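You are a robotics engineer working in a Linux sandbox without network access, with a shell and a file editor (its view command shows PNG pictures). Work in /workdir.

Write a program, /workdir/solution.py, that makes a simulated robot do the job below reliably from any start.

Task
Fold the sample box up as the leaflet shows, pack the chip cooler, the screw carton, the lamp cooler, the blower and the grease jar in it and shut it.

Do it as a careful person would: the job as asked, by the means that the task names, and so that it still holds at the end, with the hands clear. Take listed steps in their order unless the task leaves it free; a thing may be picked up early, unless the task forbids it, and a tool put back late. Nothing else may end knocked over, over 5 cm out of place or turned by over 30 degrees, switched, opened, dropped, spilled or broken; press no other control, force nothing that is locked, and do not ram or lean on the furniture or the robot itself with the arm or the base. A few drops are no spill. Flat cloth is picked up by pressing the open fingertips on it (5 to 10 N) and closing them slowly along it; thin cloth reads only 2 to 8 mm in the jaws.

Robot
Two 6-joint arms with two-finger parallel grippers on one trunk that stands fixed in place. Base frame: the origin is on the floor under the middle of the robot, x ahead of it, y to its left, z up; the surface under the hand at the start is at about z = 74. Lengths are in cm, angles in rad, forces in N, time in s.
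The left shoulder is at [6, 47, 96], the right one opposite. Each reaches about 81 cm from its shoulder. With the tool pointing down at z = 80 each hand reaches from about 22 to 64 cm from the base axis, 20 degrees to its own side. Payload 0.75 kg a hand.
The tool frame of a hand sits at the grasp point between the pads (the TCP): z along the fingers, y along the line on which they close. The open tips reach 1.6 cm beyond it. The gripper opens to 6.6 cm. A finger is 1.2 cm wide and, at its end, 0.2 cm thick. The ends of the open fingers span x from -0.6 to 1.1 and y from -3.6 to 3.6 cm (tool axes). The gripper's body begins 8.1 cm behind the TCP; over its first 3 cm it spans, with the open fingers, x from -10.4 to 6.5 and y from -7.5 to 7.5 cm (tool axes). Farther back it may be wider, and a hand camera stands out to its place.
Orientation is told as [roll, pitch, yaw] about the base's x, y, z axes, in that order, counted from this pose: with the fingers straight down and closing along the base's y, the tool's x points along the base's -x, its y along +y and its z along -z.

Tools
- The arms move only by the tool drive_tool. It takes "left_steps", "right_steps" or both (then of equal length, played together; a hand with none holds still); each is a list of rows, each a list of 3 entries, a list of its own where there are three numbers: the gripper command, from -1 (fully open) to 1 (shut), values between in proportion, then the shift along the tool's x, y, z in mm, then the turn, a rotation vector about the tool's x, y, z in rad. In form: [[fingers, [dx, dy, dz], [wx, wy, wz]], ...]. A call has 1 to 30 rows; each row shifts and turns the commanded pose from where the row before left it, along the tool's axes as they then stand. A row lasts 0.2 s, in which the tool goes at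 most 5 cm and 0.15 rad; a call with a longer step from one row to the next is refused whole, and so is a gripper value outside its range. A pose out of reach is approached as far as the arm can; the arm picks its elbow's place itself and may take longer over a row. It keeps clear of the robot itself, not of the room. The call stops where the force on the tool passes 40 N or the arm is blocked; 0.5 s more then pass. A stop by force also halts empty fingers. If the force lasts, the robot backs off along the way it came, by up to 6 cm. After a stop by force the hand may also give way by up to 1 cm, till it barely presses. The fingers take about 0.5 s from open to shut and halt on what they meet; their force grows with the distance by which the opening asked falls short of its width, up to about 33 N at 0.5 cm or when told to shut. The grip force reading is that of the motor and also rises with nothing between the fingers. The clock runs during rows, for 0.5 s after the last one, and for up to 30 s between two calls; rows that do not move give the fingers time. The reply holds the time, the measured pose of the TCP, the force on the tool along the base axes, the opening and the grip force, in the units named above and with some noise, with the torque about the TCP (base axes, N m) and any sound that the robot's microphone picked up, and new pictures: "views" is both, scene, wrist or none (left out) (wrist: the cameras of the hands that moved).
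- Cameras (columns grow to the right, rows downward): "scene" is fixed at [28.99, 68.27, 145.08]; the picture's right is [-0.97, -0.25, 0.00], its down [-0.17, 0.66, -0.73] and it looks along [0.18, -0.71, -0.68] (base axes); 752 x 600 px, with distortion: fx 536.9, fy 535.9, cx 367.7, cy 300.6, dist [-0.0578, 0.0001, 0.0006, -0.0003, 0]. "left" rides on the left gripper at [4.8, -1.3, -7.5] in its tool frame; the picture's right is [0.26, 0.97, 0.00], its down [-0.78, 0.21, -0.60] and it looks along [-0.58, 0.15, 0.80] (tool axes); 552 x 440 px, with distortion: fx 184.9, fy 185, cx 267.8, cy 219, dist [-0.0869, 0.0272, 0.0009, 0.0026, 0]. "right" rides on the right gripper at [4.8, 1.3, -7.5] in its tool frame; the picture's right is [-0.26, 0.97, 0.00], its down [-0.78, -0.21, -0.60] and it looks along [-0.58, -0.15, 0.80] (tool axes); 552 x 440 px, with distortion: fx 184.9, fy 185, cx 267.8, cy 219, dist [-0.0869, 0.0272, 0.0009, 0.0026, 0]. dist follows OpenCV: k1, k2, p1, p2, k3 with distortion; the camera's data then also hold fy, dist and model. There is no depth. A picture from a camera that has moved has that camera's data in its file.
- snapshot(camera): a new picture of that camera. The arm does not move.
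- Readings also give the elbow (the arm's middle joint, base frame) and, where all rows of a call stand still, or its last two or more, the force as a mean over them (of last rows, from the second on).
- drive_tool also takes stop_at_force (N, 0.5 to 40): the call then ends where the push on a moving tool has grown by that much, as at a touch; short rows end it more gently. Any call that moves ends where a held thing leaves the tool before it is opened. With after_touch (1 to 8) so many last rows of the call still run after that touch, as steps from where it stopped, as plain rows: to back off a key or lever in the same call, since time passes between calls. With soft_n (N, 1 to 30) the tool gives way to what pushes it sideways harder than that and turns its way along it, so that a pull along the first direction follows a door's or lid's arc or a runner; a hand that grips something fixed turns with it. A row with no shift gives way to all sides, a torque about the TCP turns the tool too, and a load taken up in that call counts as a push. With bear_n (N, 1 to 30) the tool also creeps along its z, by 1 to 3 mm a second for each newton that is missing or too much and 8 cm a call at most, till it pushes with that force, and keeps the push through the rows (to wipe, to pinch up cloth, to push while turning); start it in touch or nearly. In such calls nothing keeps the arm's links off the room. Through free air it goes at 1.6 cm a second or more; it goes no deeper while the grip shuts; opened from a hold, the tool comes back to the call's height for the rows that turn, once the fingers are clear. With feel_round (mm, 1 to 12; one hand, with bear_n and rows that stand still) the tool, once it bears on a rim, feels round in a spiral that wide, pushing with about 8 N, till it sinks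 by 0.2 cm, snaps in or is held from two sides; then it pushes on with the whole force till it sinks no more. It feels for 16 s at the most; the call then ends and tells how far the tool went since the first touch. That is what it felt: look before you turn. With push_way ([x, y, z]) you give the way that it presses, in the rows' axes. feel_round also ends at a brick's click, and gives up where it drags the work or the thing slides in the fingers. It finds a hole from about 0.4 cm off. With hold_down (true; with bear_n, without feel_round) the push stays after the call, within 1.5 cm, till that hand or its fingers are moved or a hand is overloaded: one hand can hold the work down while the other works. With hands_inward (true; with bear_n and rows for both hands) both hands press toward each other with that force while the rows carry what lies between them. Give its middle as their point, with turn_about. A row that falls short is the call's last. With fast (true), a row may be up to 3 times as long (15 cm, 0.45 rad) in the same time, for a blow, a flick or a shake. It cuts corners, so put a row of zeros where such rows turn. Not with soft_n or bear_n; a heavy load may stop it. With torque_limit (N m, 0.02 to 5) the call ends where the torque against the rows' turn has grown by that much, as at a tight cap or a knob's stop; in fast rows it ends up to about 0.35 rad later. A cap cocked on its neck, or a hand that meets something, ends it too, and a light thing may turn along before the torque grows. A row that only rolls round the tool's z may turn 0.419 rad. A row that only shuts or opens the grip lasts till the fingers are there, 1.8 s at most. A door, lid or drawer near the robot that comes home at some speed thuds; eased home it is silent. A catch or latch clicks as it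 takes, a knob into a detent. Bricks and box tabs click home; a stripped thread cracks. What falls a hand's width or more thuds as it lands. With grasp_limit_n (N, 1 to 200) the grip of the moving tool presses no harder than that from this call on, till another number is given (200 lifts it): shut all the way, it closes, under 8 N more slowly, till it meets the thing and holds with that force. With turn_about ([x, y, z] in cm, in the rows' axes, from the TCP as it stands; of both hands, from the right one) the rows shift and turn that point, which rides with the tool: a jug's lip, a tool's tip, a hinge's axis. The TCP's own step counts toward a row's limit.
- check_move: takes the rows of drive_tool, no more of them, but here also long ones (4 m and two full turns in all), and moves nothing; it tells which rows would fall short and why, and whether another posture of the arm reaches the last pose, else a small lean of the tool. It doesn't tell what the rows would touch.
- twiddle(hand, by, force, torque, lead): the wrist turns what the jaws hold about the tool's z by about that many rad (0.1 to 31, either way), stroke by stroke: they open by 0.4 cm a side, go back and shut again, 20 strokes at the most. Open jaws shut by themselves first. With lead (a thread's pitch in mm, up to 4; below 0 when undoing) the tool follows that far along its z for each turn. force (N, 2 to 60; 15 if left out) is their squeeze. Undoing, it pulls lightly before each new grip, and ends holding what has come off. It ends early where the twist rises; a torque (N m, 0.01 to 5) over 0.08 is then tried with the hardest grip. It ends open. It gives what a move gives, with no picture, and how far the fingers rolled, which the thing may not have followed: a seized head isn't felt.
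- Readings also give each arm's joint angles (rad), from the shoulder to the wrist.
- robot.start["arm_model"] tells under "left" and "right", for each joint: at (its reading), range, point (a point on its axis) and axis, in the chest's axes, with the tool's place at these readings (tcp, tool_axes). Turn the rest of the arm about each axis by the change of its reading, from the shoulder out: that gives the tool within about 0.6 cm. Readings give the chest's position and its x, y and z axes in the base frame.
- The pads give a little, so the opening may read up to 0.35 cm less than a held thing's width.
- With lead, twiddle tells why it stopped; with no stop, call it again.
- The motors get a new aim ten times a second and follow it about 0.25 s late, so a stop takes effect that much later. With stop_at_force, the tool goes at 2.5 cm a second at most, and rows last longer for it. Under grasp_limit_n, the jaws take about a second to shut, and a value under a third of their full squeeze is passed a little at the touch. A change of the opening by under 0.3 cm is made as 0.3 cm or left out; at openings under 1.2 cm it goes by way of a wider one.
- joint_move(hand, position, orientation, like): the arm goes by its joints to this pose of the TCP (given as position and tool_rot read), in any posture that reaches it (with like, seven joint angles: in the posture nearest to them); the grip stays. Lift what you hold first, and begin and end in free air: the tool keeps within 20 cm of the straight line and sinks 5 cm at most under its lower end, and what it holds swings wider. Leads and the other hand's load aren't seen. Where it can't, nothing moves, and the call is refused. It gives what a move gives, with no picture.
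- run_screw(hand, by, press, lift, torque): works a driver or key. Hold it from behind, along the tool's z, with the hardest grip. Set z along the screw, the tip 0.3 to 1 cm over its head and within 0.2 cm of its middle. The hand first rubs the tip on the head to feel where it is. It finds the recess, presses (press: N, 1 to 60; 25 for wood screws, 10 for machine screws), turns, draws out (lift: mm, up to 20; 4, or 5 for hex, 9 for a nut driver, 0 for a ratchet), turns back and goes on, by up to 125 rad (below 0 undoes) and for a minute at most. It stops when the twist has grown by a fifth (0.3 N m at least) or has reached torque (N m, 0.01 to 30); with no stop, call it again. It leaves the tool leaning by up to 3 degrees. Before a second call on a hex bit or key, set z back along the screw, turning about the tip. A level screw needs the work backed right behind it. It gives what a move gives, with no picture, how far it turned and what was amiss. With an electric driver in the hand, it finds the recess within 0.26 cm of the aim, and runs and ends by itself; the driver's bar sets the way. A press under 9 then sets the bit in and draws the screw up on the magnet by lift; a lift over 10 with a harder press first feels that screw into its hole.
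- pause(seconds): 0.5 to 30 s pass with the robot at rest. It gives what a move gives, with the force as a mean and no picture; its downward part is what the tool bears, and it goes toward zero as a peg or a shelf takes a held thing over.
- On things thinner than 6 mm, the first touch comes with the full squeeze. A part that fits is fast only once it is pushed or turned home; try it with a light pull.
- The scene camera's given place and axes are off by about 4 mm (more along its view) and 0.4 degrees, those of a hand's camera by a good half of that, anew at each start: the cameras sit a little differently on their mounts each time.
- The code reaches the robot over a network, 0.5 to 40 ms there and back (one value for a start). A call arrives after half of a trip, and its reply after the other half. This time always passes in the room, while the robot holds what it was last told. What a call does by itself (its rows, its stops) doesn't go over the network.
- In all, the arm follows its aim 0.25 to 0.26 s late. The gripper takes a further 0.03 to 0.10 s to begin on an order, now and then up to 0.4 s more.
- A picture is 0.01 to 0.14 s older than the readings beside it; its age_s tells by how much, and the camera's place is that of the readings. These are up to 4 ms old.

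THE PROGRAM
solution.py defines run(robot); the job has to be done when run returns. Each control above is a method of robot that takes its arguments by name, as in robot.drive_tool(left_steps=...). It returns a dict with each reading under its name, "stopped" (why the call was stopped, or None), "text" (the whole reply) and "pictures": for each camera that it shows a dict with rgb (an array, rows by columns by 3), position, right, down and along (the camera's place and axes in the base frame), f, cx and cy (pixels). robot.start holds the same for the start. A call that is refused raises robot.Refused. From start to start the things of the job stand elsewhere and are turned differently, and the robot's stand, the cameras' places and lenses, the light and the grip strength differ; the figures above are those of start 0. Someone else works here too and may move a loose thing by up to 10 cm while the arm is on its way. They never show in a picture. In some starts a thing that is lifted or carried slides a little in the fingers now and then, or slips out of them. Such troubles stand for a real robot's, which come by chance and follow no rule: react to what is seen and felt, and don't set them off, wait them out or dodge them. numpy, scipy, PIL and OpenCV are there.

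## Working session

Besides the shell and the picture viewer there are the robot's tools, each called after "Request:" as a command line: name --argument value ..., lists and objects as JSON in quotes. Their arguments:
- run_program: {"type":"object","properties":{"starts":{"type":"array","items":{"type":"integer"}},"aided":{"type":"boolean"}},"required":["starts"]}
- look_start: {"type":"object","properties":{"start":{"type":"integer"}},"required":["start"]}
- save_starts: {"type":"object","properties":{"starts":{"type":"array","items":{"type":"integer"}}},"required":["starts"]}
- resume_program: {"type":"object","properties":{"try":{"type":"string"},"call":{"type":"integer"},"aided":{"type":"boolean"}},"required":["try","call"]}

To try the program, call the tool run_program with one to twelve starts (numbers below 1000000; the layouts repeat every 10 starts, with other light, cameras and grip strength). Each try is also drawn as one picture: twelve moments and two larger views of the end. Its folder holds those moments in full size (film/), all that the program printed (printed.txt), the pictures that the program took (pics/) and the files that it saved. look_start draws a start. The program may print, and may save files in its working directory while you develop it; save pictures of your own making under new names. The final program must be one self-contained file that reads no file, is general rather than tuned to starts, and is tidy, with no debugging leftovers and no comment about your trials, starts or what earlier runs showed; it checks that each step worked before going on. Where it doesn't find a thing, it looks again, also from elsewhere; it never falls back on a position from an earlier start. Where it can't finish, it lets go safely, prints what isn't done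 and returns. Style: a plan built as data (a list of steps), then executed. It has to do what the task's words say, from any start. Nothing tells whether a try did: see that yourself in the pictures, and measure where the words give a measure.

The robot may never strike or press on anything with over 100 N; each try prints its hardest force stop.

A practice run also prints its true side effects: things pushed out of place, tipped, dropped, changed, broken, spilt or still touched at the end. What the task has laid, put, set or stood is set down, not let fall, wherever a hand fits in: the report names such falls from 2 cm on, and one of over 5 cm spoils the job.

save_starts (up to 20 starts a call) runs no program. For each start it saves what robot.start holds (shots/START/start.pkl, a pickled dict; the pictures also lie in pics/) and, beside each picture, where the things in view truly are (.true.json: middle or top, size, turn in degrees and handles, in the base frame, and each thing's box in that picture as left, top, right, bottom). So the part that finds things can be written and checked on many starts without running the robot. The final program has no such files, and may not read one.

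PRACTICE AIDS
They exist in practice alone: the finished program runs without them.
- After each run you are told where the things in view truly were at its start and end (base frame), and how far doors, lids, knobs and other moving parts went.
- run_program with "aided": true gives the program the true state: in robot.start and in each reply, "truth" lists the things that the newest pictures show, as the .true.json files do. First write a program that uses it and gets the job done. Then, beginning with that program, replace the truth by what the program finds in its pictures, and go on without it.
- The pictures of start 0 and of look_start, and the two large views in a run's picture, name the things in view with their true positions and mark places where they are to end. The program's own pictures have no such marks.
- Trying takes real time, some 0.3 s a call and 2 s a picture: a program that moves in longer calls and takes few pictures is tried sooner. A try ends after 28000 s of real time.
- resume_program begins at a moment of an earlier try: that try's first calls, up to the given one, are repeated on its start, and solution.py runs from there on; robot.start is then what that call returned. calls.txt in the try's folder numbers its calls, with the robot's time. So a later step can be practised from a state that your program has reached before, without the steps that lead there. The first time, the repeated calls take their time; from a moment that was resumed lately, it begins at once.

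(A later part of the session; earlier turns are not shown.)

View /tmp/m0.png

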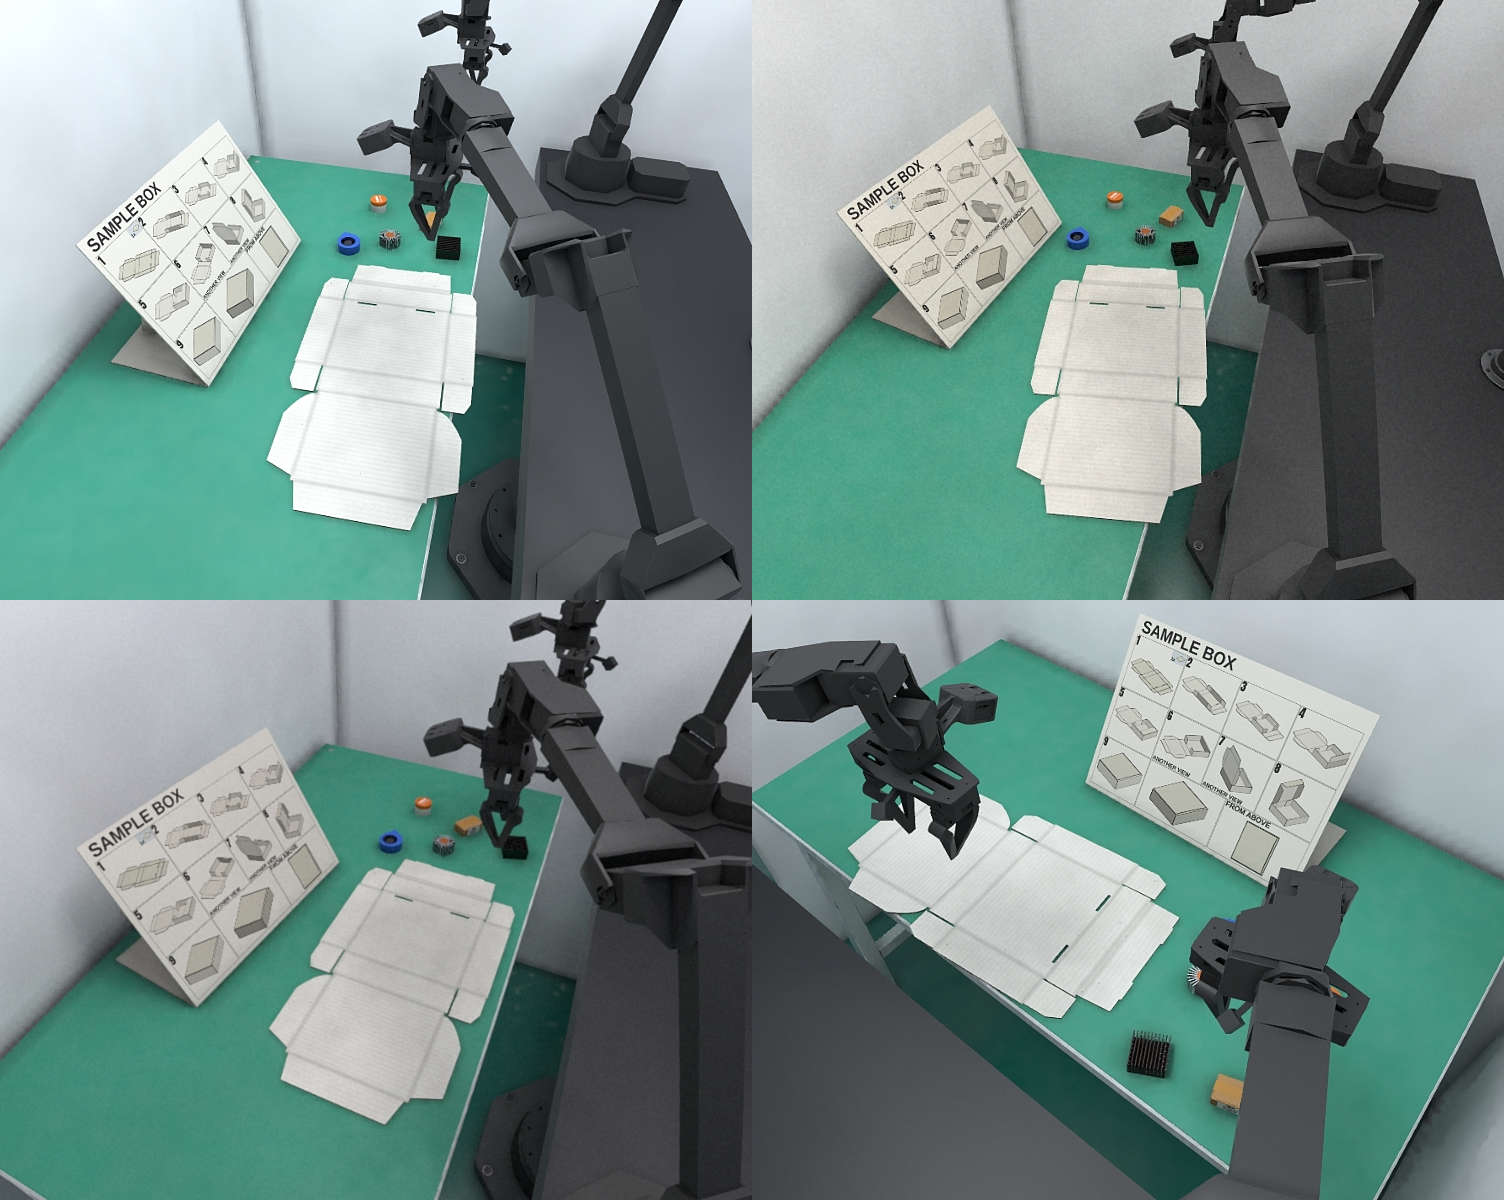

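View /tmp/leaf.png

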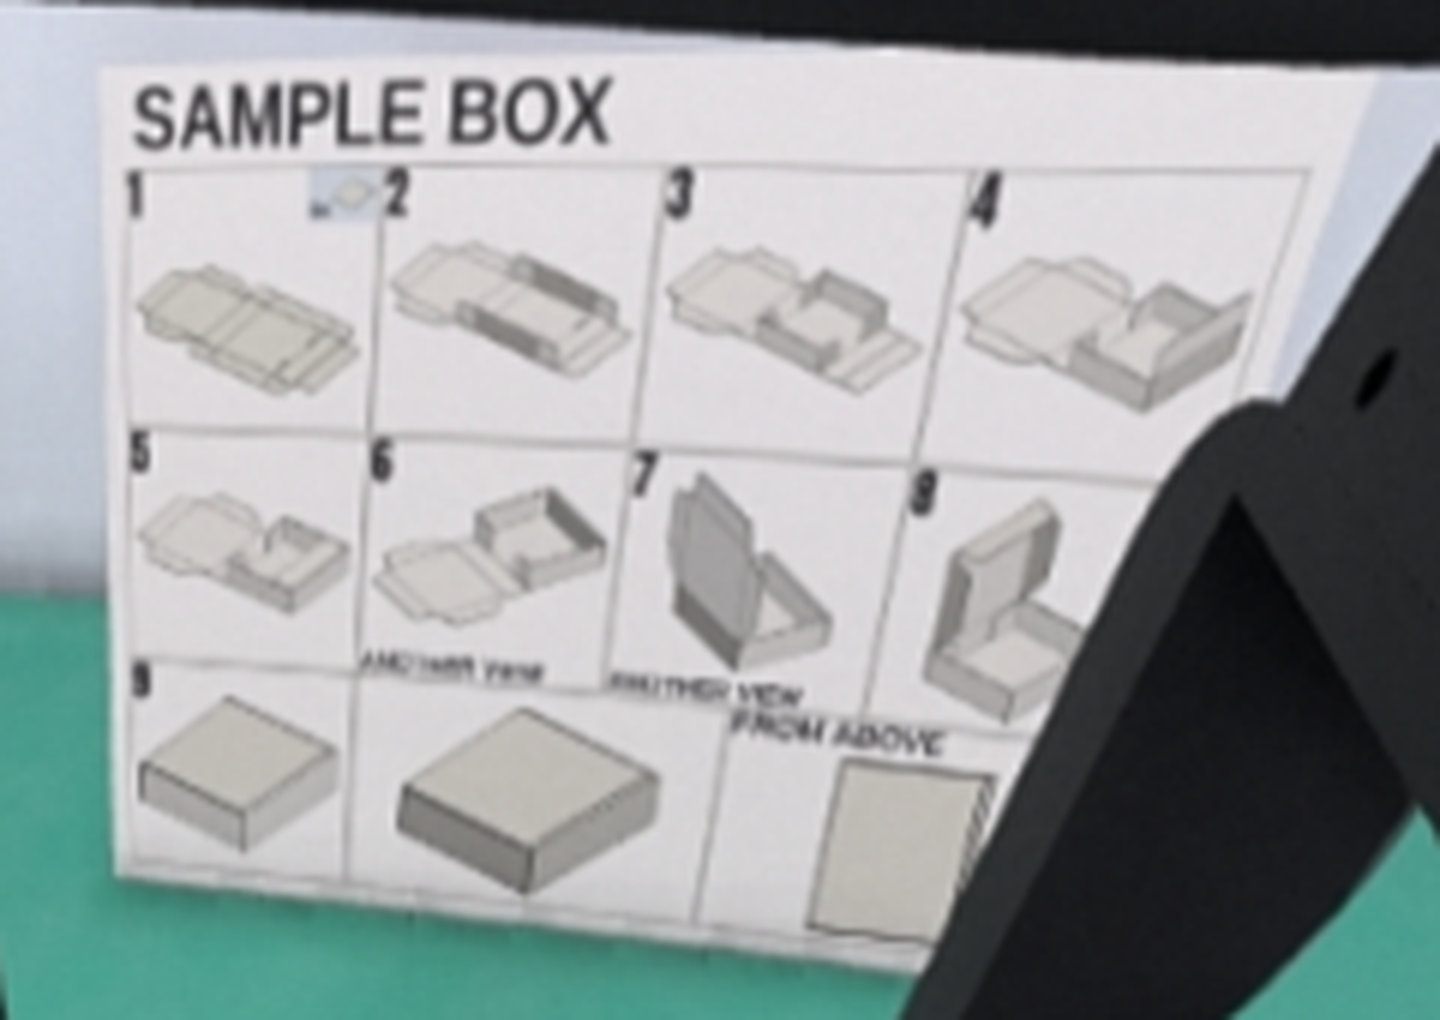

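View /tmp/m4.png

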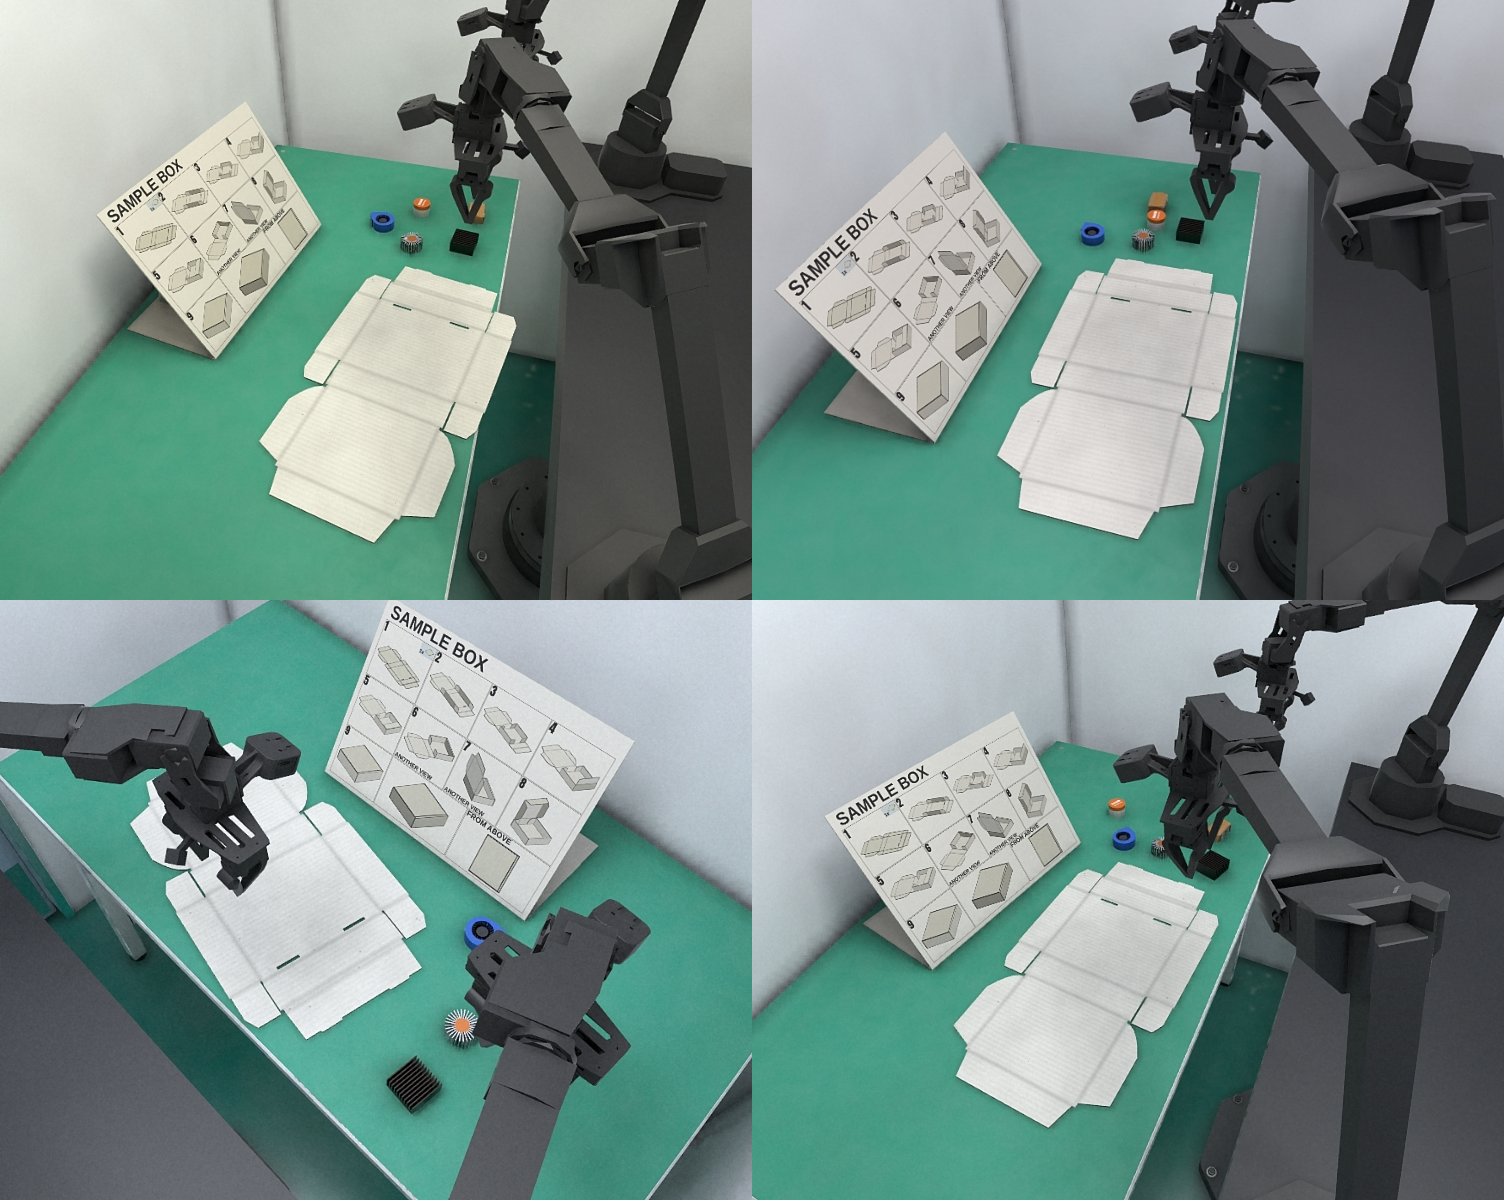

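View /tmp/m8.png

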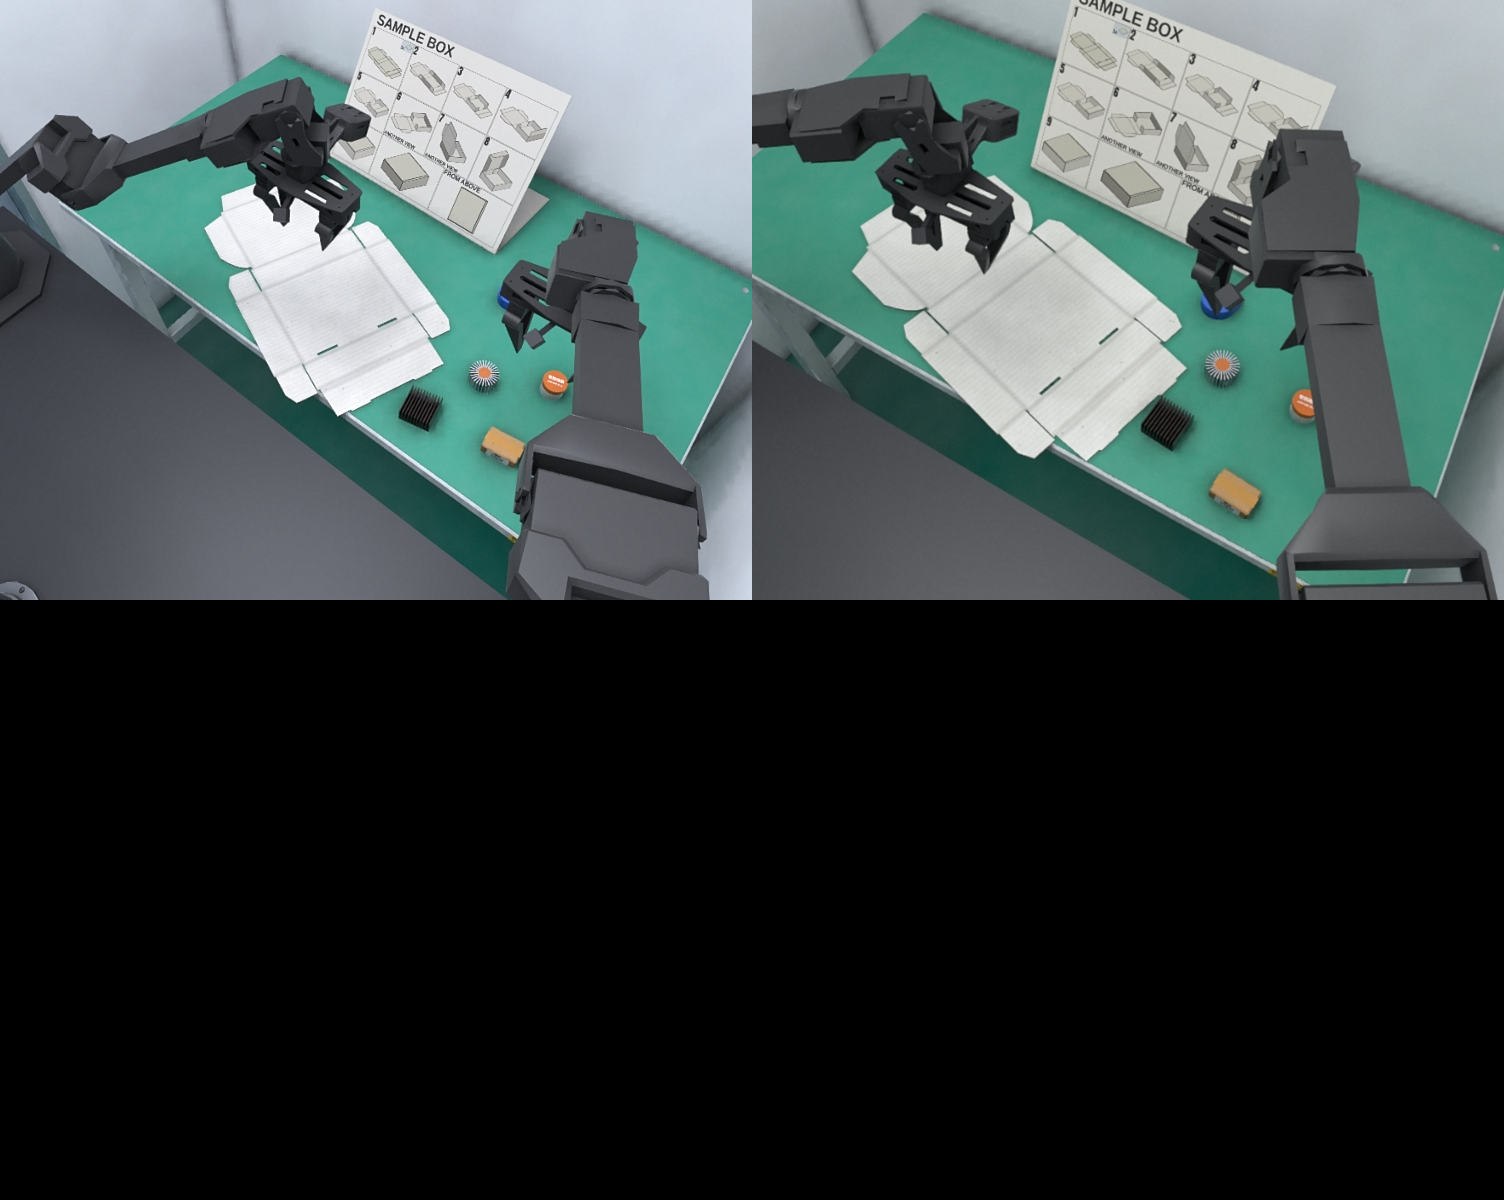

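```bash
cd /workdir && python3 - <<'E'
import json,pickle
import numpy as np
for i in range(20):
    s=pickle.load(open(f'shots/{i}/start.pkl','rb'))
    p=s['scene'] if 'scene' in s else s['pictures']['scene']
    print(i,p['position'],p['along'],p['f'],p['rgb'].shape,s['left_position'],s['right_position'],s['chest position'], s['arm_model']['left']['point'][1])
print(s.keys())
names={}
for i in range(20):
  for c in ['scene','left','right']:
    t=json.load(open(f'/workdir/shots/{i}/pics/000_{c}.true.json'))['things']
    for x in t: names.setdefault(x['name'],[]).append((i,c))
for n in names: print(n,len(names[n]))
E
python3 -c "import mujoco" ; python3 -c "import matplotlib"; python3 -c "import cv2,scipy,numpy;print(cv2.__version__,scipy.__version__,numpy.__version__)"; which gcc g++ cc
```

```text
0 [ 28.99  68.27 145.08] [ 0.1836 -0.7089 -0.681 ] 536.9 (600, 752, 3) [35.37, 1.25, 99.9] [34.81, -38.8, 104.47] [0.01, 0.01, 96.0] [6.0, 47.0, 0.0]
1 [ 22.11  65.49 149.04] [ 0.2145 -0.6669 -0.7136] 527.3 (600, 752, 3) [29.01, 0.71, 105.07] [35.27, -40.83, 100.06] [0.01, -0.0, 96.01] [6.0, 47.0, 0.0]
2 [ 27.92  66.96 145.36] [ 0.2924 -0.6612 -0.6909] 537.4 (600, 752, 3) [35.1, 4.21, 102.26] [32.21, -26.71, 107.51] [0.0, 0.02, 95.99] [6.0, 47.0, 0.0]
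3 [  1.43 -44.12 156.88] [ 0.4773  0.382  -0.7914] 680.8 (600, 752, 3) [28.62, 4.45, 104.32] [32.88, -35.74, 98.98] [0.01, -0.0, 96.01] [6.0, 47.0, 0.0]
4 [ 30.58  71.65 147.39] [ 0.205  -0.6921 -0.6921] 553.2 (600, 752, 3) [35.26, 3.63, 103.35] [32.83, -25.99, 106.51] [-0.0, -0.01, 96.0] [6.0, 47.0, 0.0]
5 [ 30.53  70.96 144.66] [ 0.1801 -0.7088 -0.682 ] 573.7 (600, 752, 3) [35.0, 5.63, 103.54] [36.82, -29.89, 100.06] [0.01, -0.01, 96.0] [6.0, 47.0, 0.0]
6 [ 13.05 -41.65 166.98] [ 0.3788  0.3712 -0.8477] 730.2 (600, 752, 3) [35.21, 3.61, 99.01] [41.47, -34.11, 100.35] [0.01, 0.0, 96.01] [6.0, 47.0, 0.0]
7 [ 20.3   63.96 148.34] [ 0.2965 -0.6438 -0.7054] 546.6 (600, 752, 3) [34.49, 7.94, 101.17] [33.44, -29.39, 101.23] [-0.01, 0.01, 96.01] [6.0, 47.0, 0.0]
8 [ -3.41 -40.1  160.55] [ 0.4714  0.3695 -0.8008] 625.6 (600, 752, 3) [35.45, 1.11, 101.42] [39.54, -32.85, 98.58] [0.0, 0.0, 96.01] [6.0, 47.0, 0.0]
9 [  0.26 -34.76 163.01] [ 0.4841  0.284  -0.8276] 735.0 (600, 752, 3) [34.99, 5.59, 99.98] [37.59, -27.83, 107.12] [0.0, 0.02, 96.0] [6.0, 47.0, 0.0]
10 [  7.72  -9.26 172.44] [ 0.3895  0.0203 -0.9208] 642.6 (600, 752, 3) [28.69, 4.25, 106.91] [36.61, -39.47, 106.08] [-0.01, -0.01, 96.02] [6.0, 47.0, 0.0]
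11 [  6.35 -34.58 164.61] [ 0.3974  0.2874 -0.8715] 640.9 (600, 752, 3) [35.18, 4.24, 102.24] [36.79, -36.65, 102.16] [0.01, 0.01, 95.99] [6.0, 47.0, 0.0]
12 [ 34.93  64.79 150.11] [ 0.2235 -0.6419 -0.7335] 529.6 (600, 752, 3) [35.33, 0.29, 97.4] [39.34, -40.07, 100.39] [-0.01, -0.01, 96.0] [6.0, 47.0, 0.0]
13 [ 22.29  62.35 152.35] [ 0.2459 -0.6256 -0.7404] 521.7 (600, 752, 3) [28.91, 0.66, 94.5] [34.68, -34.17, 97.24] [0.01, 0.0, 96.01] [6.0, 47.0, 0.0]
14 [ 35.45  57.46 162.28] [ 0.1284 -0.5571 -0.8204] 528.2 (600, 752, 3) [35.28, 3.48, 102.88] [42.94, -34.94, 98.71] [-0.01, 0.01, 95.99] [6.0, 47.0, 0.0]
15 [  2.49  66.92 134.56] [ 0.4549 -0.6565 -0.6018] 690.7 (600, 752, 3) [35.33, 2.56, 97.16] [38.94, -33.03, 106.7] [0.01, -0.0, 96.0] [6.0, 47.0, 0.0]
16 [  9.89  47.19 165.2 ] [ 0.3858 -0.4699 -0.794 ] 604.0 (600, 752, 3) [34.84, 6.1, 97.77] [42.5, -42.72, 103.43] [-0.02, -0.01, 95.99] [6.0, 47.0, 0.0]
17 [ 11.16  66.88 140.04] [ 0.4644 -0.6335 -0.6189] 589.9 (600, 752, 3) [34.94, 5.4, 96.97] [42.68, -41.75, 100.73] [-0.0, 0.01, 96.03] [6.0, 47.0, 0.0]
18 [ 26.49  66.8  155.99] [ 0.187  -0.6618 -0.726 ] 599.2 (600, 752, 3) [28.98, 1.86, 105.66] [38.88, -43.81, 101.56] [-0.01, 0.01, 95.99] [6.0, 47.0, 0.0]
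19 [  3.68  62.74 192.77] [ 0.3143 -0.4923 -0.8117] 766.6 (600, 752, 3) [35.41, 0.03, 97.33] [35.14, -35.88, 100.28] [0.01, 0.0, 96.02] [6.0, 47.0, 0.0]
dict_keys(['stopped', 'text', 'time_s', 'left_position', 'left_tool_rot', 'left_force', 'left_torque', 'left_grip_width', 'left_grip_force', 'left_joint angles', 'left_elbow', 'right_position', 'right_tool_rot', 'right_force', 'right_torque', 'right_grip_width', 'right_grip_force', 'right_joint angles', 'right_elbow', 'chest position', 'chest axes', 'pictures', 'arm_model'])
sample box 60
chip cooler 60
sample box inside 60
screw carton 60
lamp cooler 60
blower 60
grease jar 60
sample box left side 60
sample box front wall 60
sample box left front ear 60
sample box back wall 60
sample box left back ear 60
sample box wall top 60
sample box inner wall 57
sample box right side 48
sample box right front ear 30
sample box left lid wing 30
sample box lid 15
4.12.0 1.16.1 2.3.5Traceback (most recent call last):
  File "<string>", line 1, in <module>
    import matplotlib
ModuleNotFoundError: No module named 'matplotlib'
which: no gcc in (/usr/local/sbin:/usr/local/bin:/usr/sbin:/usr/bin:/sbin:/bin)
which: no g++ in (/usr/local/sbin:/usr/local/bin:/usr/sbin:/usr/bin:/sbin:/bin)
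which: no cc in (/usr/local/sbin:/usr/local/bin:/usr/sbin:/usr/bin:/sbin:/bin)
```

```bash
cd /workdir && cat > solution.py <<'E'
def run(robot):
    s = robot.start
    print([k for k in s])
    print([m for m in dir(robot) if not m.startswith('_')])
    print(s.get('truth'))
    r = robot.drive_tool(left_steps=[[1,[0,0,0],[0,0,0]]]*3, right_steps=[[1,[0,0,0],[0,0,0]]]*3, views='both')
    print(r['text'])
    print([k for k in r])
    print(r.get('truth'))
    r = robot.check_move(left_steps=[[1,[0,0,100],[0,0,0]],[1,[-500,0,0],[0,0,0]]])
    print(r)
E
```

```text
(no output)
```

Request:
run_program --starts '[0]' --aided true

```text
start 0: the program ran to its end; ended at 2 s after 2 calls; force stops 0; side effects: none; picture: runs/002_start0/film.png
truly, at the start (base frame, cm): sample box middle [41.3, 3.5, 74.1], turned 4.0 degrees; chip cooler middle [34.8, -24.4, 75.2], turned -83.0 degrees; sample box inside top [41.3, 3.7, 74.3], turned 4.0 degrees; screw carton middle [39.9, -33.1, 75.1], turned -101.0 degrees; lamp cooler middle [47.6, -24.3, 75.2], turned -84.0 degrees; blower middle [55.8, -20.5, 75.0], turned -103.0 degrees; grease jar middle [53.2, -37.1, 75.4], turned -64.0 degrees; sample box left side middle [28.6, 2.6, 74.1], turned to 0.0 degrees (shut 90.0, open 0.0); sample box front wall middle [42.1, -7.7, 74.1], turned to -0.0 degrees (shut 90.0, open 0.0); sample box left front ear middle [29.4, -8.6, 74.1], turned to -0.0 degrees (shut 90.0, open 0.0); sample box back wall middle [40.6, 14.7, 74.1], turned to -0.0 degrees (shut 90.0, open 0.0); sample box left back ear middle [27.9, 13.8, 74.1], turned to 0.0 degrees (shut 90.0, open 0.0); sample box wall top middle [42.3, -10.6, 74.1], turned to -0.0 degrees (shut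 90.0, open 0.0); sample box inner wall middle [42.5, -13.4, 74.1], turned to -0.0 degrees (shut 90.0, open 0.0); sample box right side middle [54.0, 4.4, 74.1], turned to 0.0 degrees (shut 90.0, open 0.0); sample box right front ear middle [54.8, -6.9, 74.1], turned to -0.0 degrees (shut 90.0, open 0.0)
truly, at the end (base frame, cm): sample box middle [41.3, 3.5, 74.1], turned 4.0 degrees; chip cooler middle [34.8, -24.4, 75.2], turned -83.0 degrees; sample box inside top [41.3, 3.7, 74.3], turned 4.0 degrees; screw carton middle [39.9, -33.1, 75.1], turned -101.0 degrees; lamp cooler middle [47.6, -24.3, 75.2], turned -84.0 degrees; blower middle [55.8, -20.5, 75.0], turned -103.0 degrees; grease jar middle [53.2, -37.1, 75.4], turned -64.0 degrees; sample box left side middle [28.6, 2.6, 74.1], turned to 0.0 degrees (shut 90.0, open 0.0); sample box front wall middle [42.1, -7.7, 74.1], turned to -0.0 degrees (shut 90.0, open 0.0); sample box left front ear middle [29.4, -8.6, 74.1], turned to -0.0 degrees (shut 90.0, open 0.0); sample box back wall middle [40.6, 14.7, 74.1], turned to -0.0 degrees (shut 90.0, open 0.0); sample box left back ear middle [27.9, 13.8, 74.1], turned to 0.0 degrees (shut 90.0, open 0.0); sample box wall top middle [42.3, -10.6, 74.1], turned to -0.0 degrees (shut 90.0, open 0.0); sample box inner wall middle [42.5, -13.4, 74.1], turned to -0.0 degrees (shut 90.0, open 0.0); sample box right side middle [54.0, 4.4, 74.1], turned to 0.0 degrees (shut 90.0, open 0.0); sample box right front ear middle [54.8, -6.9, 74.1], turned to -0.0 degrees (shut 90.0, open 0.0)
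truly, parts that move: sample box left side turns from 90 (shut) to 0 (open) degrees: 0 at the start, 0 to 0 on the way, 0 at the end; sample box front wall turns from 90 (shut) to 0 (open) degrees: -0 at the start, -0 to -0 on the way, -0 at the end; sample box left front ear turns from 90 (shut) to 0 (open) degrees: -0 at the start, -0 to -0 on the way, -0 at the end; sample box back wall turns from 90 (shut) to 0 (open) degrees: -0 at the start, -0 to -0 on the way, -0 at the end; sample box left back ear turns from 90 (shut) to 0 (open) degrees: 0 at the start, 0 to 0 on the way, 0 at the end; sample box wall top turns from 90 (shut) to 0 (open) degrees: -0 at the start, -0 to -0 on the way, -0 at the end; sample box inner wall turns from 90 (shut) to 0 (open) degrees: -0 at the start, -0 to -0 on the way, -0 at the end; sample box right side turns from 90 (shut) to 0 (open) degrees: 0 at the start, 0 to 0 on the way, 0 at the end
er', 'centre': [34.8, -24.4, 75.2], 'size': [5.0, 5.0, 2.5], 'yaw': -83.0, 'tilt': 0, 'foot_top_z': [74.0, 76.5]}, {'name': 'sample box inside', 'top': [41.3, 3.7, 74.3], 'size': [17.6, 13.6], 'yaw': 4.0}, {'name': 'screw carton', 'centre': [39.9, -33.1, 75.1], 'size': [5.5, 3.6, 2.2], 'yaw': -101.0, 'tilt': 0, 'foot_top_z': [74.0, 76.2]}, {'name': 'lamp cooler', 'centre': [47.6, -24.3, 75.2], 'size': [4.6, 4.6, 2.4], 'yaw': -84.0, 'tilt': 0, 'foot_top_z': [74.0, 76.4]}, {'name': 'blower', 'centre': [55.8, -20.5, 75.0], 'size': [5.1, 5.0, 2.0], 'yaw': -103.0, 'tilt': 0, 'foot_top_z': [74.0, 76.0]}, {'name': 'grease jar', 'centre': [53.2, -37.1, 75.4], 'size': [3.8, 3.8, 2.8], 'yaw': -64.0, 'tilt': 0, 'foot_top_z': [74.0, 76.8]}, {'name': 'sample box left side', 'centre': [28.6, 2.6, 74.1], 'moves': 'turns', 'axis': [-0.07, 1.0, 0.0], 'pivot':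 [31.2, 2.8, 74.1], 'now': 0.0, 'shut_open': [90.0, 0.0]}, {'name': 'sample box front wall', 'centre': [42.1, -7.7, 74.1], 'moves': 'turns', 'axis': [-1.0, -0.07, 0.0], 'pivot': [41.9, -5.1, 74.1], 'now': -0.0, 'shut_open': [90.0, 0.0]}, {'name': 'sample box left front ear', 'centre': [29.4, -8.6, 74.1], 'handles': [[30.6, -10.8, 74.1]], 'moves': 'turns', 'axis': [-1.0, -0.07, 0.0], 'pivot': [29.2, -5.7, 74.1], 'now': -0.0, 'shut_open': [90.0, 0.0]}, {'name': 'sample box back wall', 'centre': [40.6, 14.7, 74.1], 'moves': 'turns', 'axis': [1.0, 0.07, 0.0], 'pivot': [40.7, 12.1, 74.1], 'now': -0.0, 'shut_open': [90.0, 0.0]}, {'name': 'sample box left back ear', 'centre': [27.9, 13.8, 74.1], 'handles': [[28.8, 16.0, 74.1]], 'moves': 'turns', 'axis': [1.0, 0.07, 0.0], 'pivot': [28.0, 10.9, 74.1], 'now': 0.0, 'shut_open': [90.0, 0.0]}, {'name': 'sample box wall top', 'centre': [42.3, -10.6, 74.1], 'moves': 'turns', 'axis': [-1.0, -0.07, 0.0], 'pivot': [42.3, -10.2, 74.1], 'now': -0.0, 'shut_open': [90.0, 0.0]}, {'name': 'sample box inner wall', 'centre': [42.5, -13.4, 74.1], 'handles': [[42.6, -15.1, 74.1]], 'moves': 'turns', 'axis': [-1.0, -0.07, 0.0], 'pivot': [42.3, -10.9, 74.1], 'now': -0.0, 'shut_open': [90.0, 0.0]}, {'name': 'sample box right side', 'centre': [54.0, 4.4, 74.1], 'moves': 'turns', 'axis': [0.07, -1.0, 0.0], 'pivot': [51.5, 4.2, 74.1], 'now': 0.0, 'shut_open': [90.0, 0.0]}, {'name': 'sample box right front ear', 'centre': [54.8, -6.9, 74.1], 'handles': [[54.5, -9.1, 74.1]], 'moves': 'turns', 'axis': [-1.0, -0.07, 0.0], 'pivot': [54.6, -3.9, 74.1], 'now': -0.0, 'shut_open': [90.0, 0.0]}], 'pictures': {}}
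```

```bash
cd /workdir && ls -R runs | head -50; cut -c1-1500 runs/002_start0/printed.txt; cat runs/002_start0/calls.txt
```

```text
runs:
002_start0

runs/002_start0:
calls.txt
film
film.png
pics
printed.txt
solution.py

runs/002_start0/film:
00_0s.png
01_0s.png
02_0s.png
03_2s.png
04_2s.png
05_2s.png
06_2s.png
07_2s.png
08_2s.png
09_2s.png
10_2s.png
11_2s.png

runs/002_start0/pics:
000_left.json
000_left.png
000_right.json
000_right.png
000_scene.json
000_scene.png
001_left.json
001_left.png
001_right.json
001_right.png
001_scene.json
001_scene.png
['stopped', 'text', 'time_s', 'left_position', 'left_tool_rot', 'left_force', 'left_torque', 'left_grip_width', 'left_grip_force', 'left_joint angles', 'left_elbow', 'right_position', 'right_tool_rot', 'right_force', 'right_torque', 'right_grip_width', 'right_grip_force', 'right_joint angles', 'right_elbow', 'chest position', 'chest axes', 'truth', 'pictures', 'arm_model']
['Refused', 'start']
[{'name': 'sample box', 'centre': [41.3, 3.5, 74.1], 'size': [20.3, 17.3, 0.3], 'yaw': 4.0, 'tilt': 0, 'foot_top_z': [74.0, 74.3]}, {'name': 'chip cooler', 'centre': [34.8, -24.4, 75.2], 'size': [5.0, 5.0, 2.5], 'yaw': -83.0, 'tilt': 0, 'foot_top_z': [74.0, 76.5]}, {'name': 'sample box inside', 'top': [41.3, 3.7, 74.3], 'size': [17.6, 13.6], 'yaw': 4.0}, {'name': 'screw carton', 'centre': [39.9, -33.1, 75.1], 'size': [5.5, 3.6, 2.2], 'yaw': -101.0, 'tilt': 0, 'foot_top_z': [74.0, 76.2]}, {'name': 'lamp cooler', 'centre': [47.6, -24.3, 75.2], 'size': [4.6, 4.6, 2.4], 'yaw': -84.0, 'tilt': 0, 'foot_top_z': [74.0, 76.4]}, {'name': 'blower', 'centre': [55.8, -20.5, 75.0], 'size': [5.1, 5.0, 2.0], 'yaw': -103.0, 'tilt': 0, 'foot_top_z': [74.0, 76.0]}, {'name': 'grease jar', 'centre': [53.2, -37.1, 75.4], 'size': [3.8, 3.8, 2.8], 'yaw': -64.0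, 'tilt': 0, 'foot_top_z': [74.0, 76.8]}, {'name': 'sample box left side', 'centre': [28.6, 2.6, 74.1], 'moves': 'turns', 'axis': [-0.07, 1.0, 0.0], 'pivot': [31.2, 2.8, 74.1], 'now': 0.0, 'shut_open': [90.0, 0.0]}, {'name': 'sample box front wall', 'centre': [42.1, -7.7, 74.1], 'moves': 'turns', 'axis': [-1.0, -0.07, 0.0], 'pivot': [41.9, -5.1, 74.1], 'now': -0.0, 'shut_open': [90.0, 0.0]}, {'name': 'sample box left front ear', 'centre': [29.4, -8.6, 74.1], 'handles': [[30.6, -10.8, 74.1]], 'moves': 'turns', 'axis': [-1.0, -0.07, 0.0], 'pivot': [29.2, -5.7, 74.1], 'now': -0.0, 'shut_open': [90.0, 0.0]}, {'name': 'sample box back wall', 'centre
time_s: 1.6
left_position: [35.38, 1.25, 99.87]
left_tool_rot: [0.014, 0.011, -0.002]
left_force: [0.8, -2.2, 1.1]
left_mean force: [6.87, -10.64, 5.28]
left_torque: [0.06, 0.01, 0.03]
left_grip_width: 0.0
left_grip_force: 25.9
left_joint angles: [1.0, 0.794, 0.0, 0.539, 0.002, 1.826, 0.998]
left_elbow: [19.8, 25.5, 112.81]
right_position: [34.82, -38.79, 104.46]
right_tool_rot: [-0.003, 0.007, -0.002]
right_force: [0.9, 0.5, 2.2]
right_mean force: [0.66, 0.2, 0.8]
right_torque: [-0.09, 0.3, -0.01]
right_grip_width: 0.0
right_grip_force: 25.7
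right_joint angles: [0.278, -0.19, 0.0, 1.833, 0.0, 1.508, 0.278]
right_elbow: [6.19, -46.9, 126.6]
left joints allow a turn about the tool's z of: [4.014, -1.92]
right joints allow a turn about the tool's z of: [2.793, -3.316]
chest position: [0.01, 0.01, 96.0]
chest axes: [[1.0, 0.0, 0.0], [0.0, 1.0, 0.0], [0.0, 0.0, 1.0]]
['stopped', 'text', 'time_s', 'left_position', 'left_tool_rot', 'left_force', 'left_mean force', 'left_torque', 'left_grip_width', 'left_grip_force', 'left_joint angles', 'left_elbow', 'right_position', 'right_tool_rot', 'right_force', 'right_mean force', 'right_torque', 'right_grip_width', 'right_grip_force', 'right_joint angles', 'right_elbow', "left joints allow a turn about the tool's z of", "right joints allow a turn about the tool's z of", 'chest position', 'chest axes', 'truth', 'pictures']
[{'name': 'sample box', 'centre': [41.3, 3.5, 74.1], 'size': [20.3, 17.3, 0.3], 'yaw': 4.0, 'tilt': 0, 'foot_top_z': [74.0, 74.3]}, {'name': 'chip cooler', 'centre': [34.8, -24.4, 75.2], 'size': [5.0, 5.0, 2.5], 'yaw': -83.0, 'tilt': 0, 'foot_top_z': [74.0, 76.5]}, {'name': 'sample box inside', 'top': [41.3, 3.7, 74.3], 'size': [17.6, 13.6], 'yaw': 4.0}, {'name': 'screw carton', 'centre': [39.9, -33.1, 75.1], 'size': [5.5, 3.6, 2.2], 'yaw': -101.0, 'tilt': 0, 'foot_top_z': [74.0, 76.2]}, {'name': 'lamp cooler', 'centre': [47.6, -24.3, 75.2], 'size': [4.6, 4.6, 2.4], 'yaw': -84.0, 'tilt': 0, 'foot_top_z': [74.0, 76.4]}, {'name': 'blower', 'centre': [55.8, -20.5, 75.0], 'size': [5.1, 5.0, 2.0], 'yaw': -103.0, 'tilt': 0, 'foot_top_z': [74.0, 76.0]}, {'name': 'grease jar', 'centre': [53.2, -37.1, 75.4], 'size': [3.8, 3.8, 2.8], 'yaw': -64.0, 'tilt': 0, 'foot_top_z': [74.0, 76.8]}, {'name': 'sample box left side', 'centre': [28.6, 2.6, 74.1], 'moves': 'turns', 'axis':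 [-0.07, 1.0, 0.0], 'pivot': [31.2, 2.8, 74.1], 'now': 0.0, 'shut_open': [90.0, 0.0]}, {'name': 'sample box front wall', 'centre': [42.1, -7.7, 74.1], 'moves': 'turns', 'axis': [-1.0, -0.07, 0.0], 'pivot': [41.9, -5.1, 74.1], 'now': -0.0, 'shut_open': [90.0, 0.0]}, {'name': 'sample box left front ear', 'centre': [29.4, -8.6, 74.1], 'handles': [[30.6, -10.8, 74.1]], 'moves': 'turns', 'axis': [-1.0, -0.07, 0.0], 'pivot': [29.2, -5.7, 74.1], 'now': -0.0, 'shut_open': [90.0, 0.0]}, {'name': 'sample box back wall', 'centre
{'stopped': None, 'text': 'left hand would fall short: row 2 (row 2: the arm is stretched; short by 42.4 cm and 0.0 rad; no clear posture reaches the last pose from here)', 'left hand would fall short': 'row 2 (row 2: the arm is stretched; short by 42.4 cm and 0.0 rad; no clear posture reaches the last pose from here)', 'truth': [{'name': 'sample box', 'centre': [41.3, 3.5, 74.1], 'size': [20.3, 17.3, 0.3], 'yaw': 4.0, 'tilt': 0, 'foot_top_z': [74.0, 74.3]}, {'name': 'chip cooler', 'centre': [34.8, -24.4, 75.2], 'size': [5.0, 5.0, 2.5], 'yaw': -83.0, 'tilt': 0, 'foot_top_z': [74.0, 76.5]}, {'name': 'sample box inside', 'top': [41.3, 3.7, 74.3], 'size': [17.6, 13.6], 'yaw': 4.0}, {'name': 'screw carton', 'centre': [39.9, -33.1, 75.1], 'size': [5.5, 3.6, 2.2], 'yaw': -101.0, 'tilt': 0, 'foot_top_z': [74.0, 76.2]}, {'name': 'lamp cooler', 'centre': [47.6, -24.3, 75.2], 'size': [4.6, 4.6, 2.4], 'yaw': -84.0, 'tilt': 0, 'foot_top_z': [74.0, 76.4]}, {'name': 'blower', 'centre': [55.8, -20.5, 75.0], 'size': [5.1, 5.0, 2.0], 'yaw': -103.0, 'tilt': 0, 'foot_top_z': [74.0, 76.0]}, {'name': 'grease jar', 'centre': [53.2, -37.1, 75.4], 'size': [3.8, 3.8, 2.8], 'yaw': -64.0, 'tilt': 0, 'foot_top_z': [74.0, 76.8]}, {'name': 'sample box left side', 'centre': [28.6, 2.6, 74.1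], 'moves': 'turns', 'axis': [-0.07, 1.0, 0.0], 'pivot': [31.2, 2.8, 74.1], 'now': 0.0, 'shut_open': [90.0, 0.0]}, {'name': 'sample box front wall', 'centre': [42.1, -7.7, 74.1], 'moves': 'turns', 'axis': [-1.0, -0.07, 0
1 1.6 s drive_tool
2 1.6 s check_move
```

View /workdir/runs/002_start0/film.png

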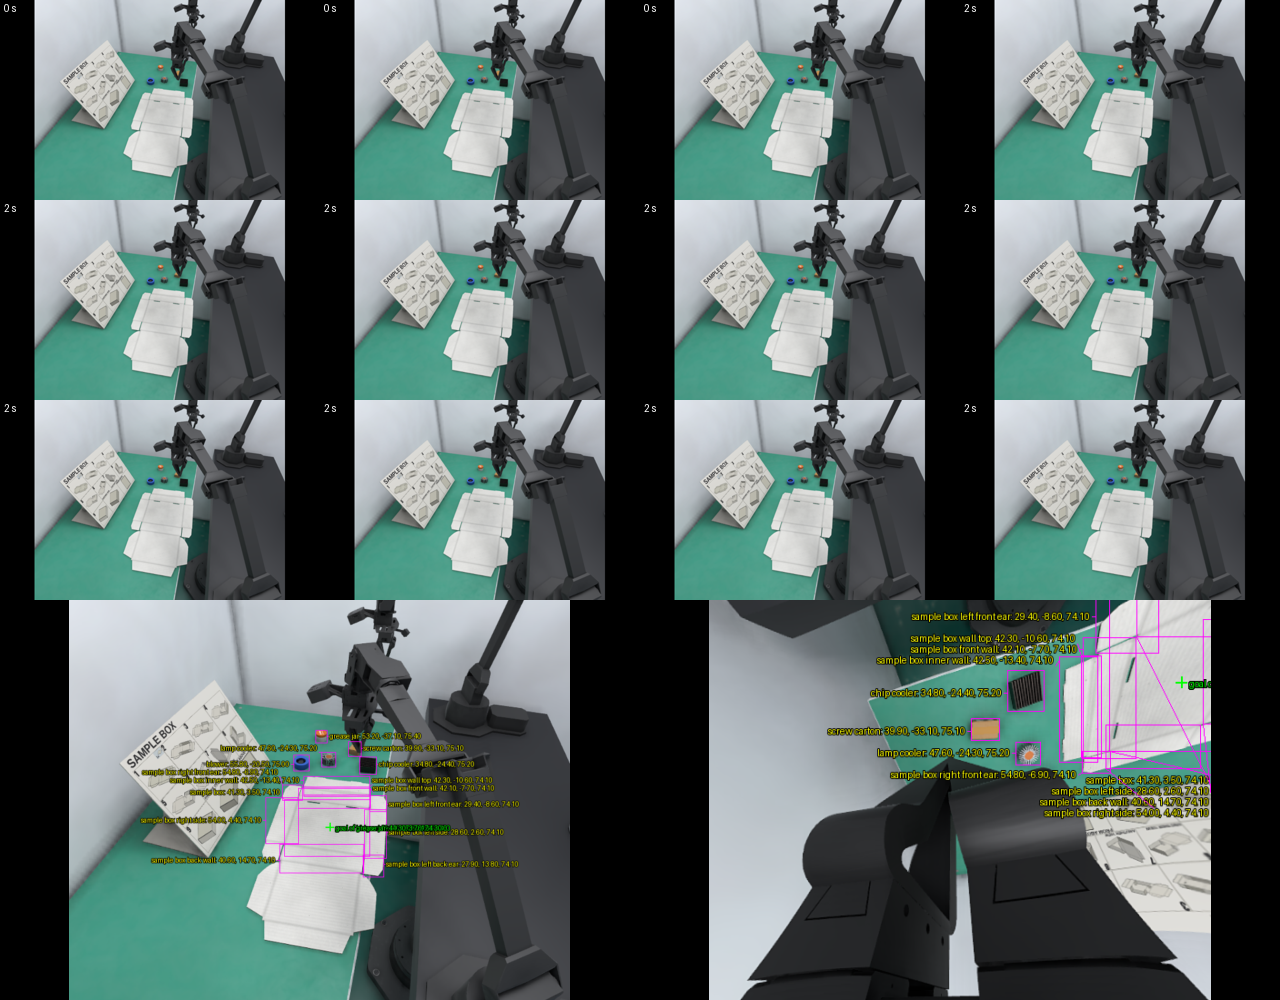

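```bash
mkdir -p /workdir/dev && cd /workdir/dev && cat > base.py <<'E'
import math
import numpy as np
import cv2
from scipy.spatial.transform import Rotation as Rot

R0 = np.diag([-1.0, 1.0, -1.0])
HANDS = ('left', 'right')
rad = math.radians


def unit(v):
    v = np.asarray(v, float)
    return v / np.linalg.norm(v)


def rotv(v):
    return Rot.from_rotvec(np.asarray(v, float)).as_matrix()


def logr(R):
    return Rot.from_matrix(R).as_rotvec()


def pose(R, p):
    T = np.eye(4)
    T[:3, :3] = R
    T[:3, 3] = p
    return T


def inv(T):
    return pose(T[:3, :3].T, -T[:3, :3].T @ T[:3, 3])


def xf(T, p):
    return np.asarray(p, float) @ T[:3, :3].T + T[:3, 3]


def frame(z, y):
    z = unit(z)
    y = np.asarray(y, float)
    y = unit(y - z * (y @ z))
    return np.column_stack([np.cross(y, z), y, z])


def read_pose(r, h):
    return pose(Rot.from_euler('xyz', r[h + '_tool_rot']).as_matrix() @ R0, r[h + '_position'])


def blend(A, B, t):
    return pose(A[:3, :3] @ rotv(t * logr(A[:3, :3].T @ B[:3, :3])), A[:3, 3] * (1 - t) + B[:3, 3] * t)


def row(g, A, B):
    D = inv(A) @ B
    return [float(g), [float(v) for v in D[:3, 3] * 10], [float(v) for v in logr(D[:3, :3])]]
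E
cat > e1.py <<'E'
import pickle
LOG=[]
def run(robot):
    st={'r':robot.start}
    cmd={h:read_pose(robot.start,h) for h in HANDS}
    def rep(r,h,tag):
        st['r']=r
        M=read_pose(r,h); D=inv(cmd[h])@M
        print(tag,h,'t',r['time_s'],'meas-cmd',np.round(M[:3,3]-cmd[h][:3,3],2),np.round(np.degrees(logr(M[:3,:3]@cmd[h][:3,:3].T)),1),'F',r[h+'_force'],r['stopped'],r[h+'_joint angles'])
        LOG.append((tag,h,cmd[h].copy(),{k:v for k,v in r.items()}))
    def go(h,T,g=-1,step=2.5,views='none',tag=''):
        A=cmd[h]; D=inv(A)@T
        n=max(1,int(np.ceil(max(np.linalg.norm(D[:3,3])/step,np.linalg.norm(logr(D[:3,:3]))/0.12))))
        P=[blend(A,T,i/n) for i in range(n+1)]
        rows=[row(g,P[i],P[i+1]) for i in range(n)]
        for i in range(0,n,30):
            kw={h+'_steps':rows[i:i+30]}
            if i+30>=n and views!='none': kw['views']=views
            r=robot.drive_tool(**kw)
        cmd[h]=T; rep(r,h,tag); return r
    def ori(az,tilt,roll=0):
        az,tilt=rad(az),rad(tilt)
        z=[np.sin(tilt)*np.cos(az),np.sin(tilt)*np.sin(az),-np.cos(tilt)]
        return frame(z,[-np.sin(az),np.cos(az),0])@rotv([0,0,rad(roll)])
    go('left',pose(ori(0,0),[35,35,100]),views='both',tag='a')
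    for i in range(3):
        go('left',cmd['left'],tag='still')
    for i,(p,a,t) in enumerate([([42,28,88],0,-10),([42,28,84],-45,10),([42,14,84],-45,10),([42,5,86],-45,10),([48,12,82],-45,25),([36,12,82],-45,5),([55,20,92],-10,50),([57,12,90],-20,55)]):
        go('left',pose(ori(a,t),p),views='wrist',tag='L%d'%i)
    go('left',pose(ori(0,0),[35,35,100]),tag='a')
    for i,(p,a,t) in enumerate([([42,-8,86],45,10),([48,-8,82],45,25),([38,-8,82],45,5),([45,-25,86],20,0)]):
        go('right',pose(ori(a,t),p),views='wrist',tag='R%d'%i)
    # the grippers look at each other
    for i,roll in enumerate([0,45,90,135,-45,-90]):
        go('right',pose(ori(90,70,roll),[36,-3,95]),tag='G')
        go('left',pose(ori(-90,20),[36,1,102]),tag='G') if i==0 else None
        r=robot.snapshot(camera='left'); rep(r,'left','Gs%d'%i)
        r=robot.snapshot(camera='scene'); rep(r,'left','Gs%d'%i)
    pickle.dump(LOG,open('log.pkl','wb'))
E
cat base.py e1.py > ../solution.py
```

```text
(no output)
```

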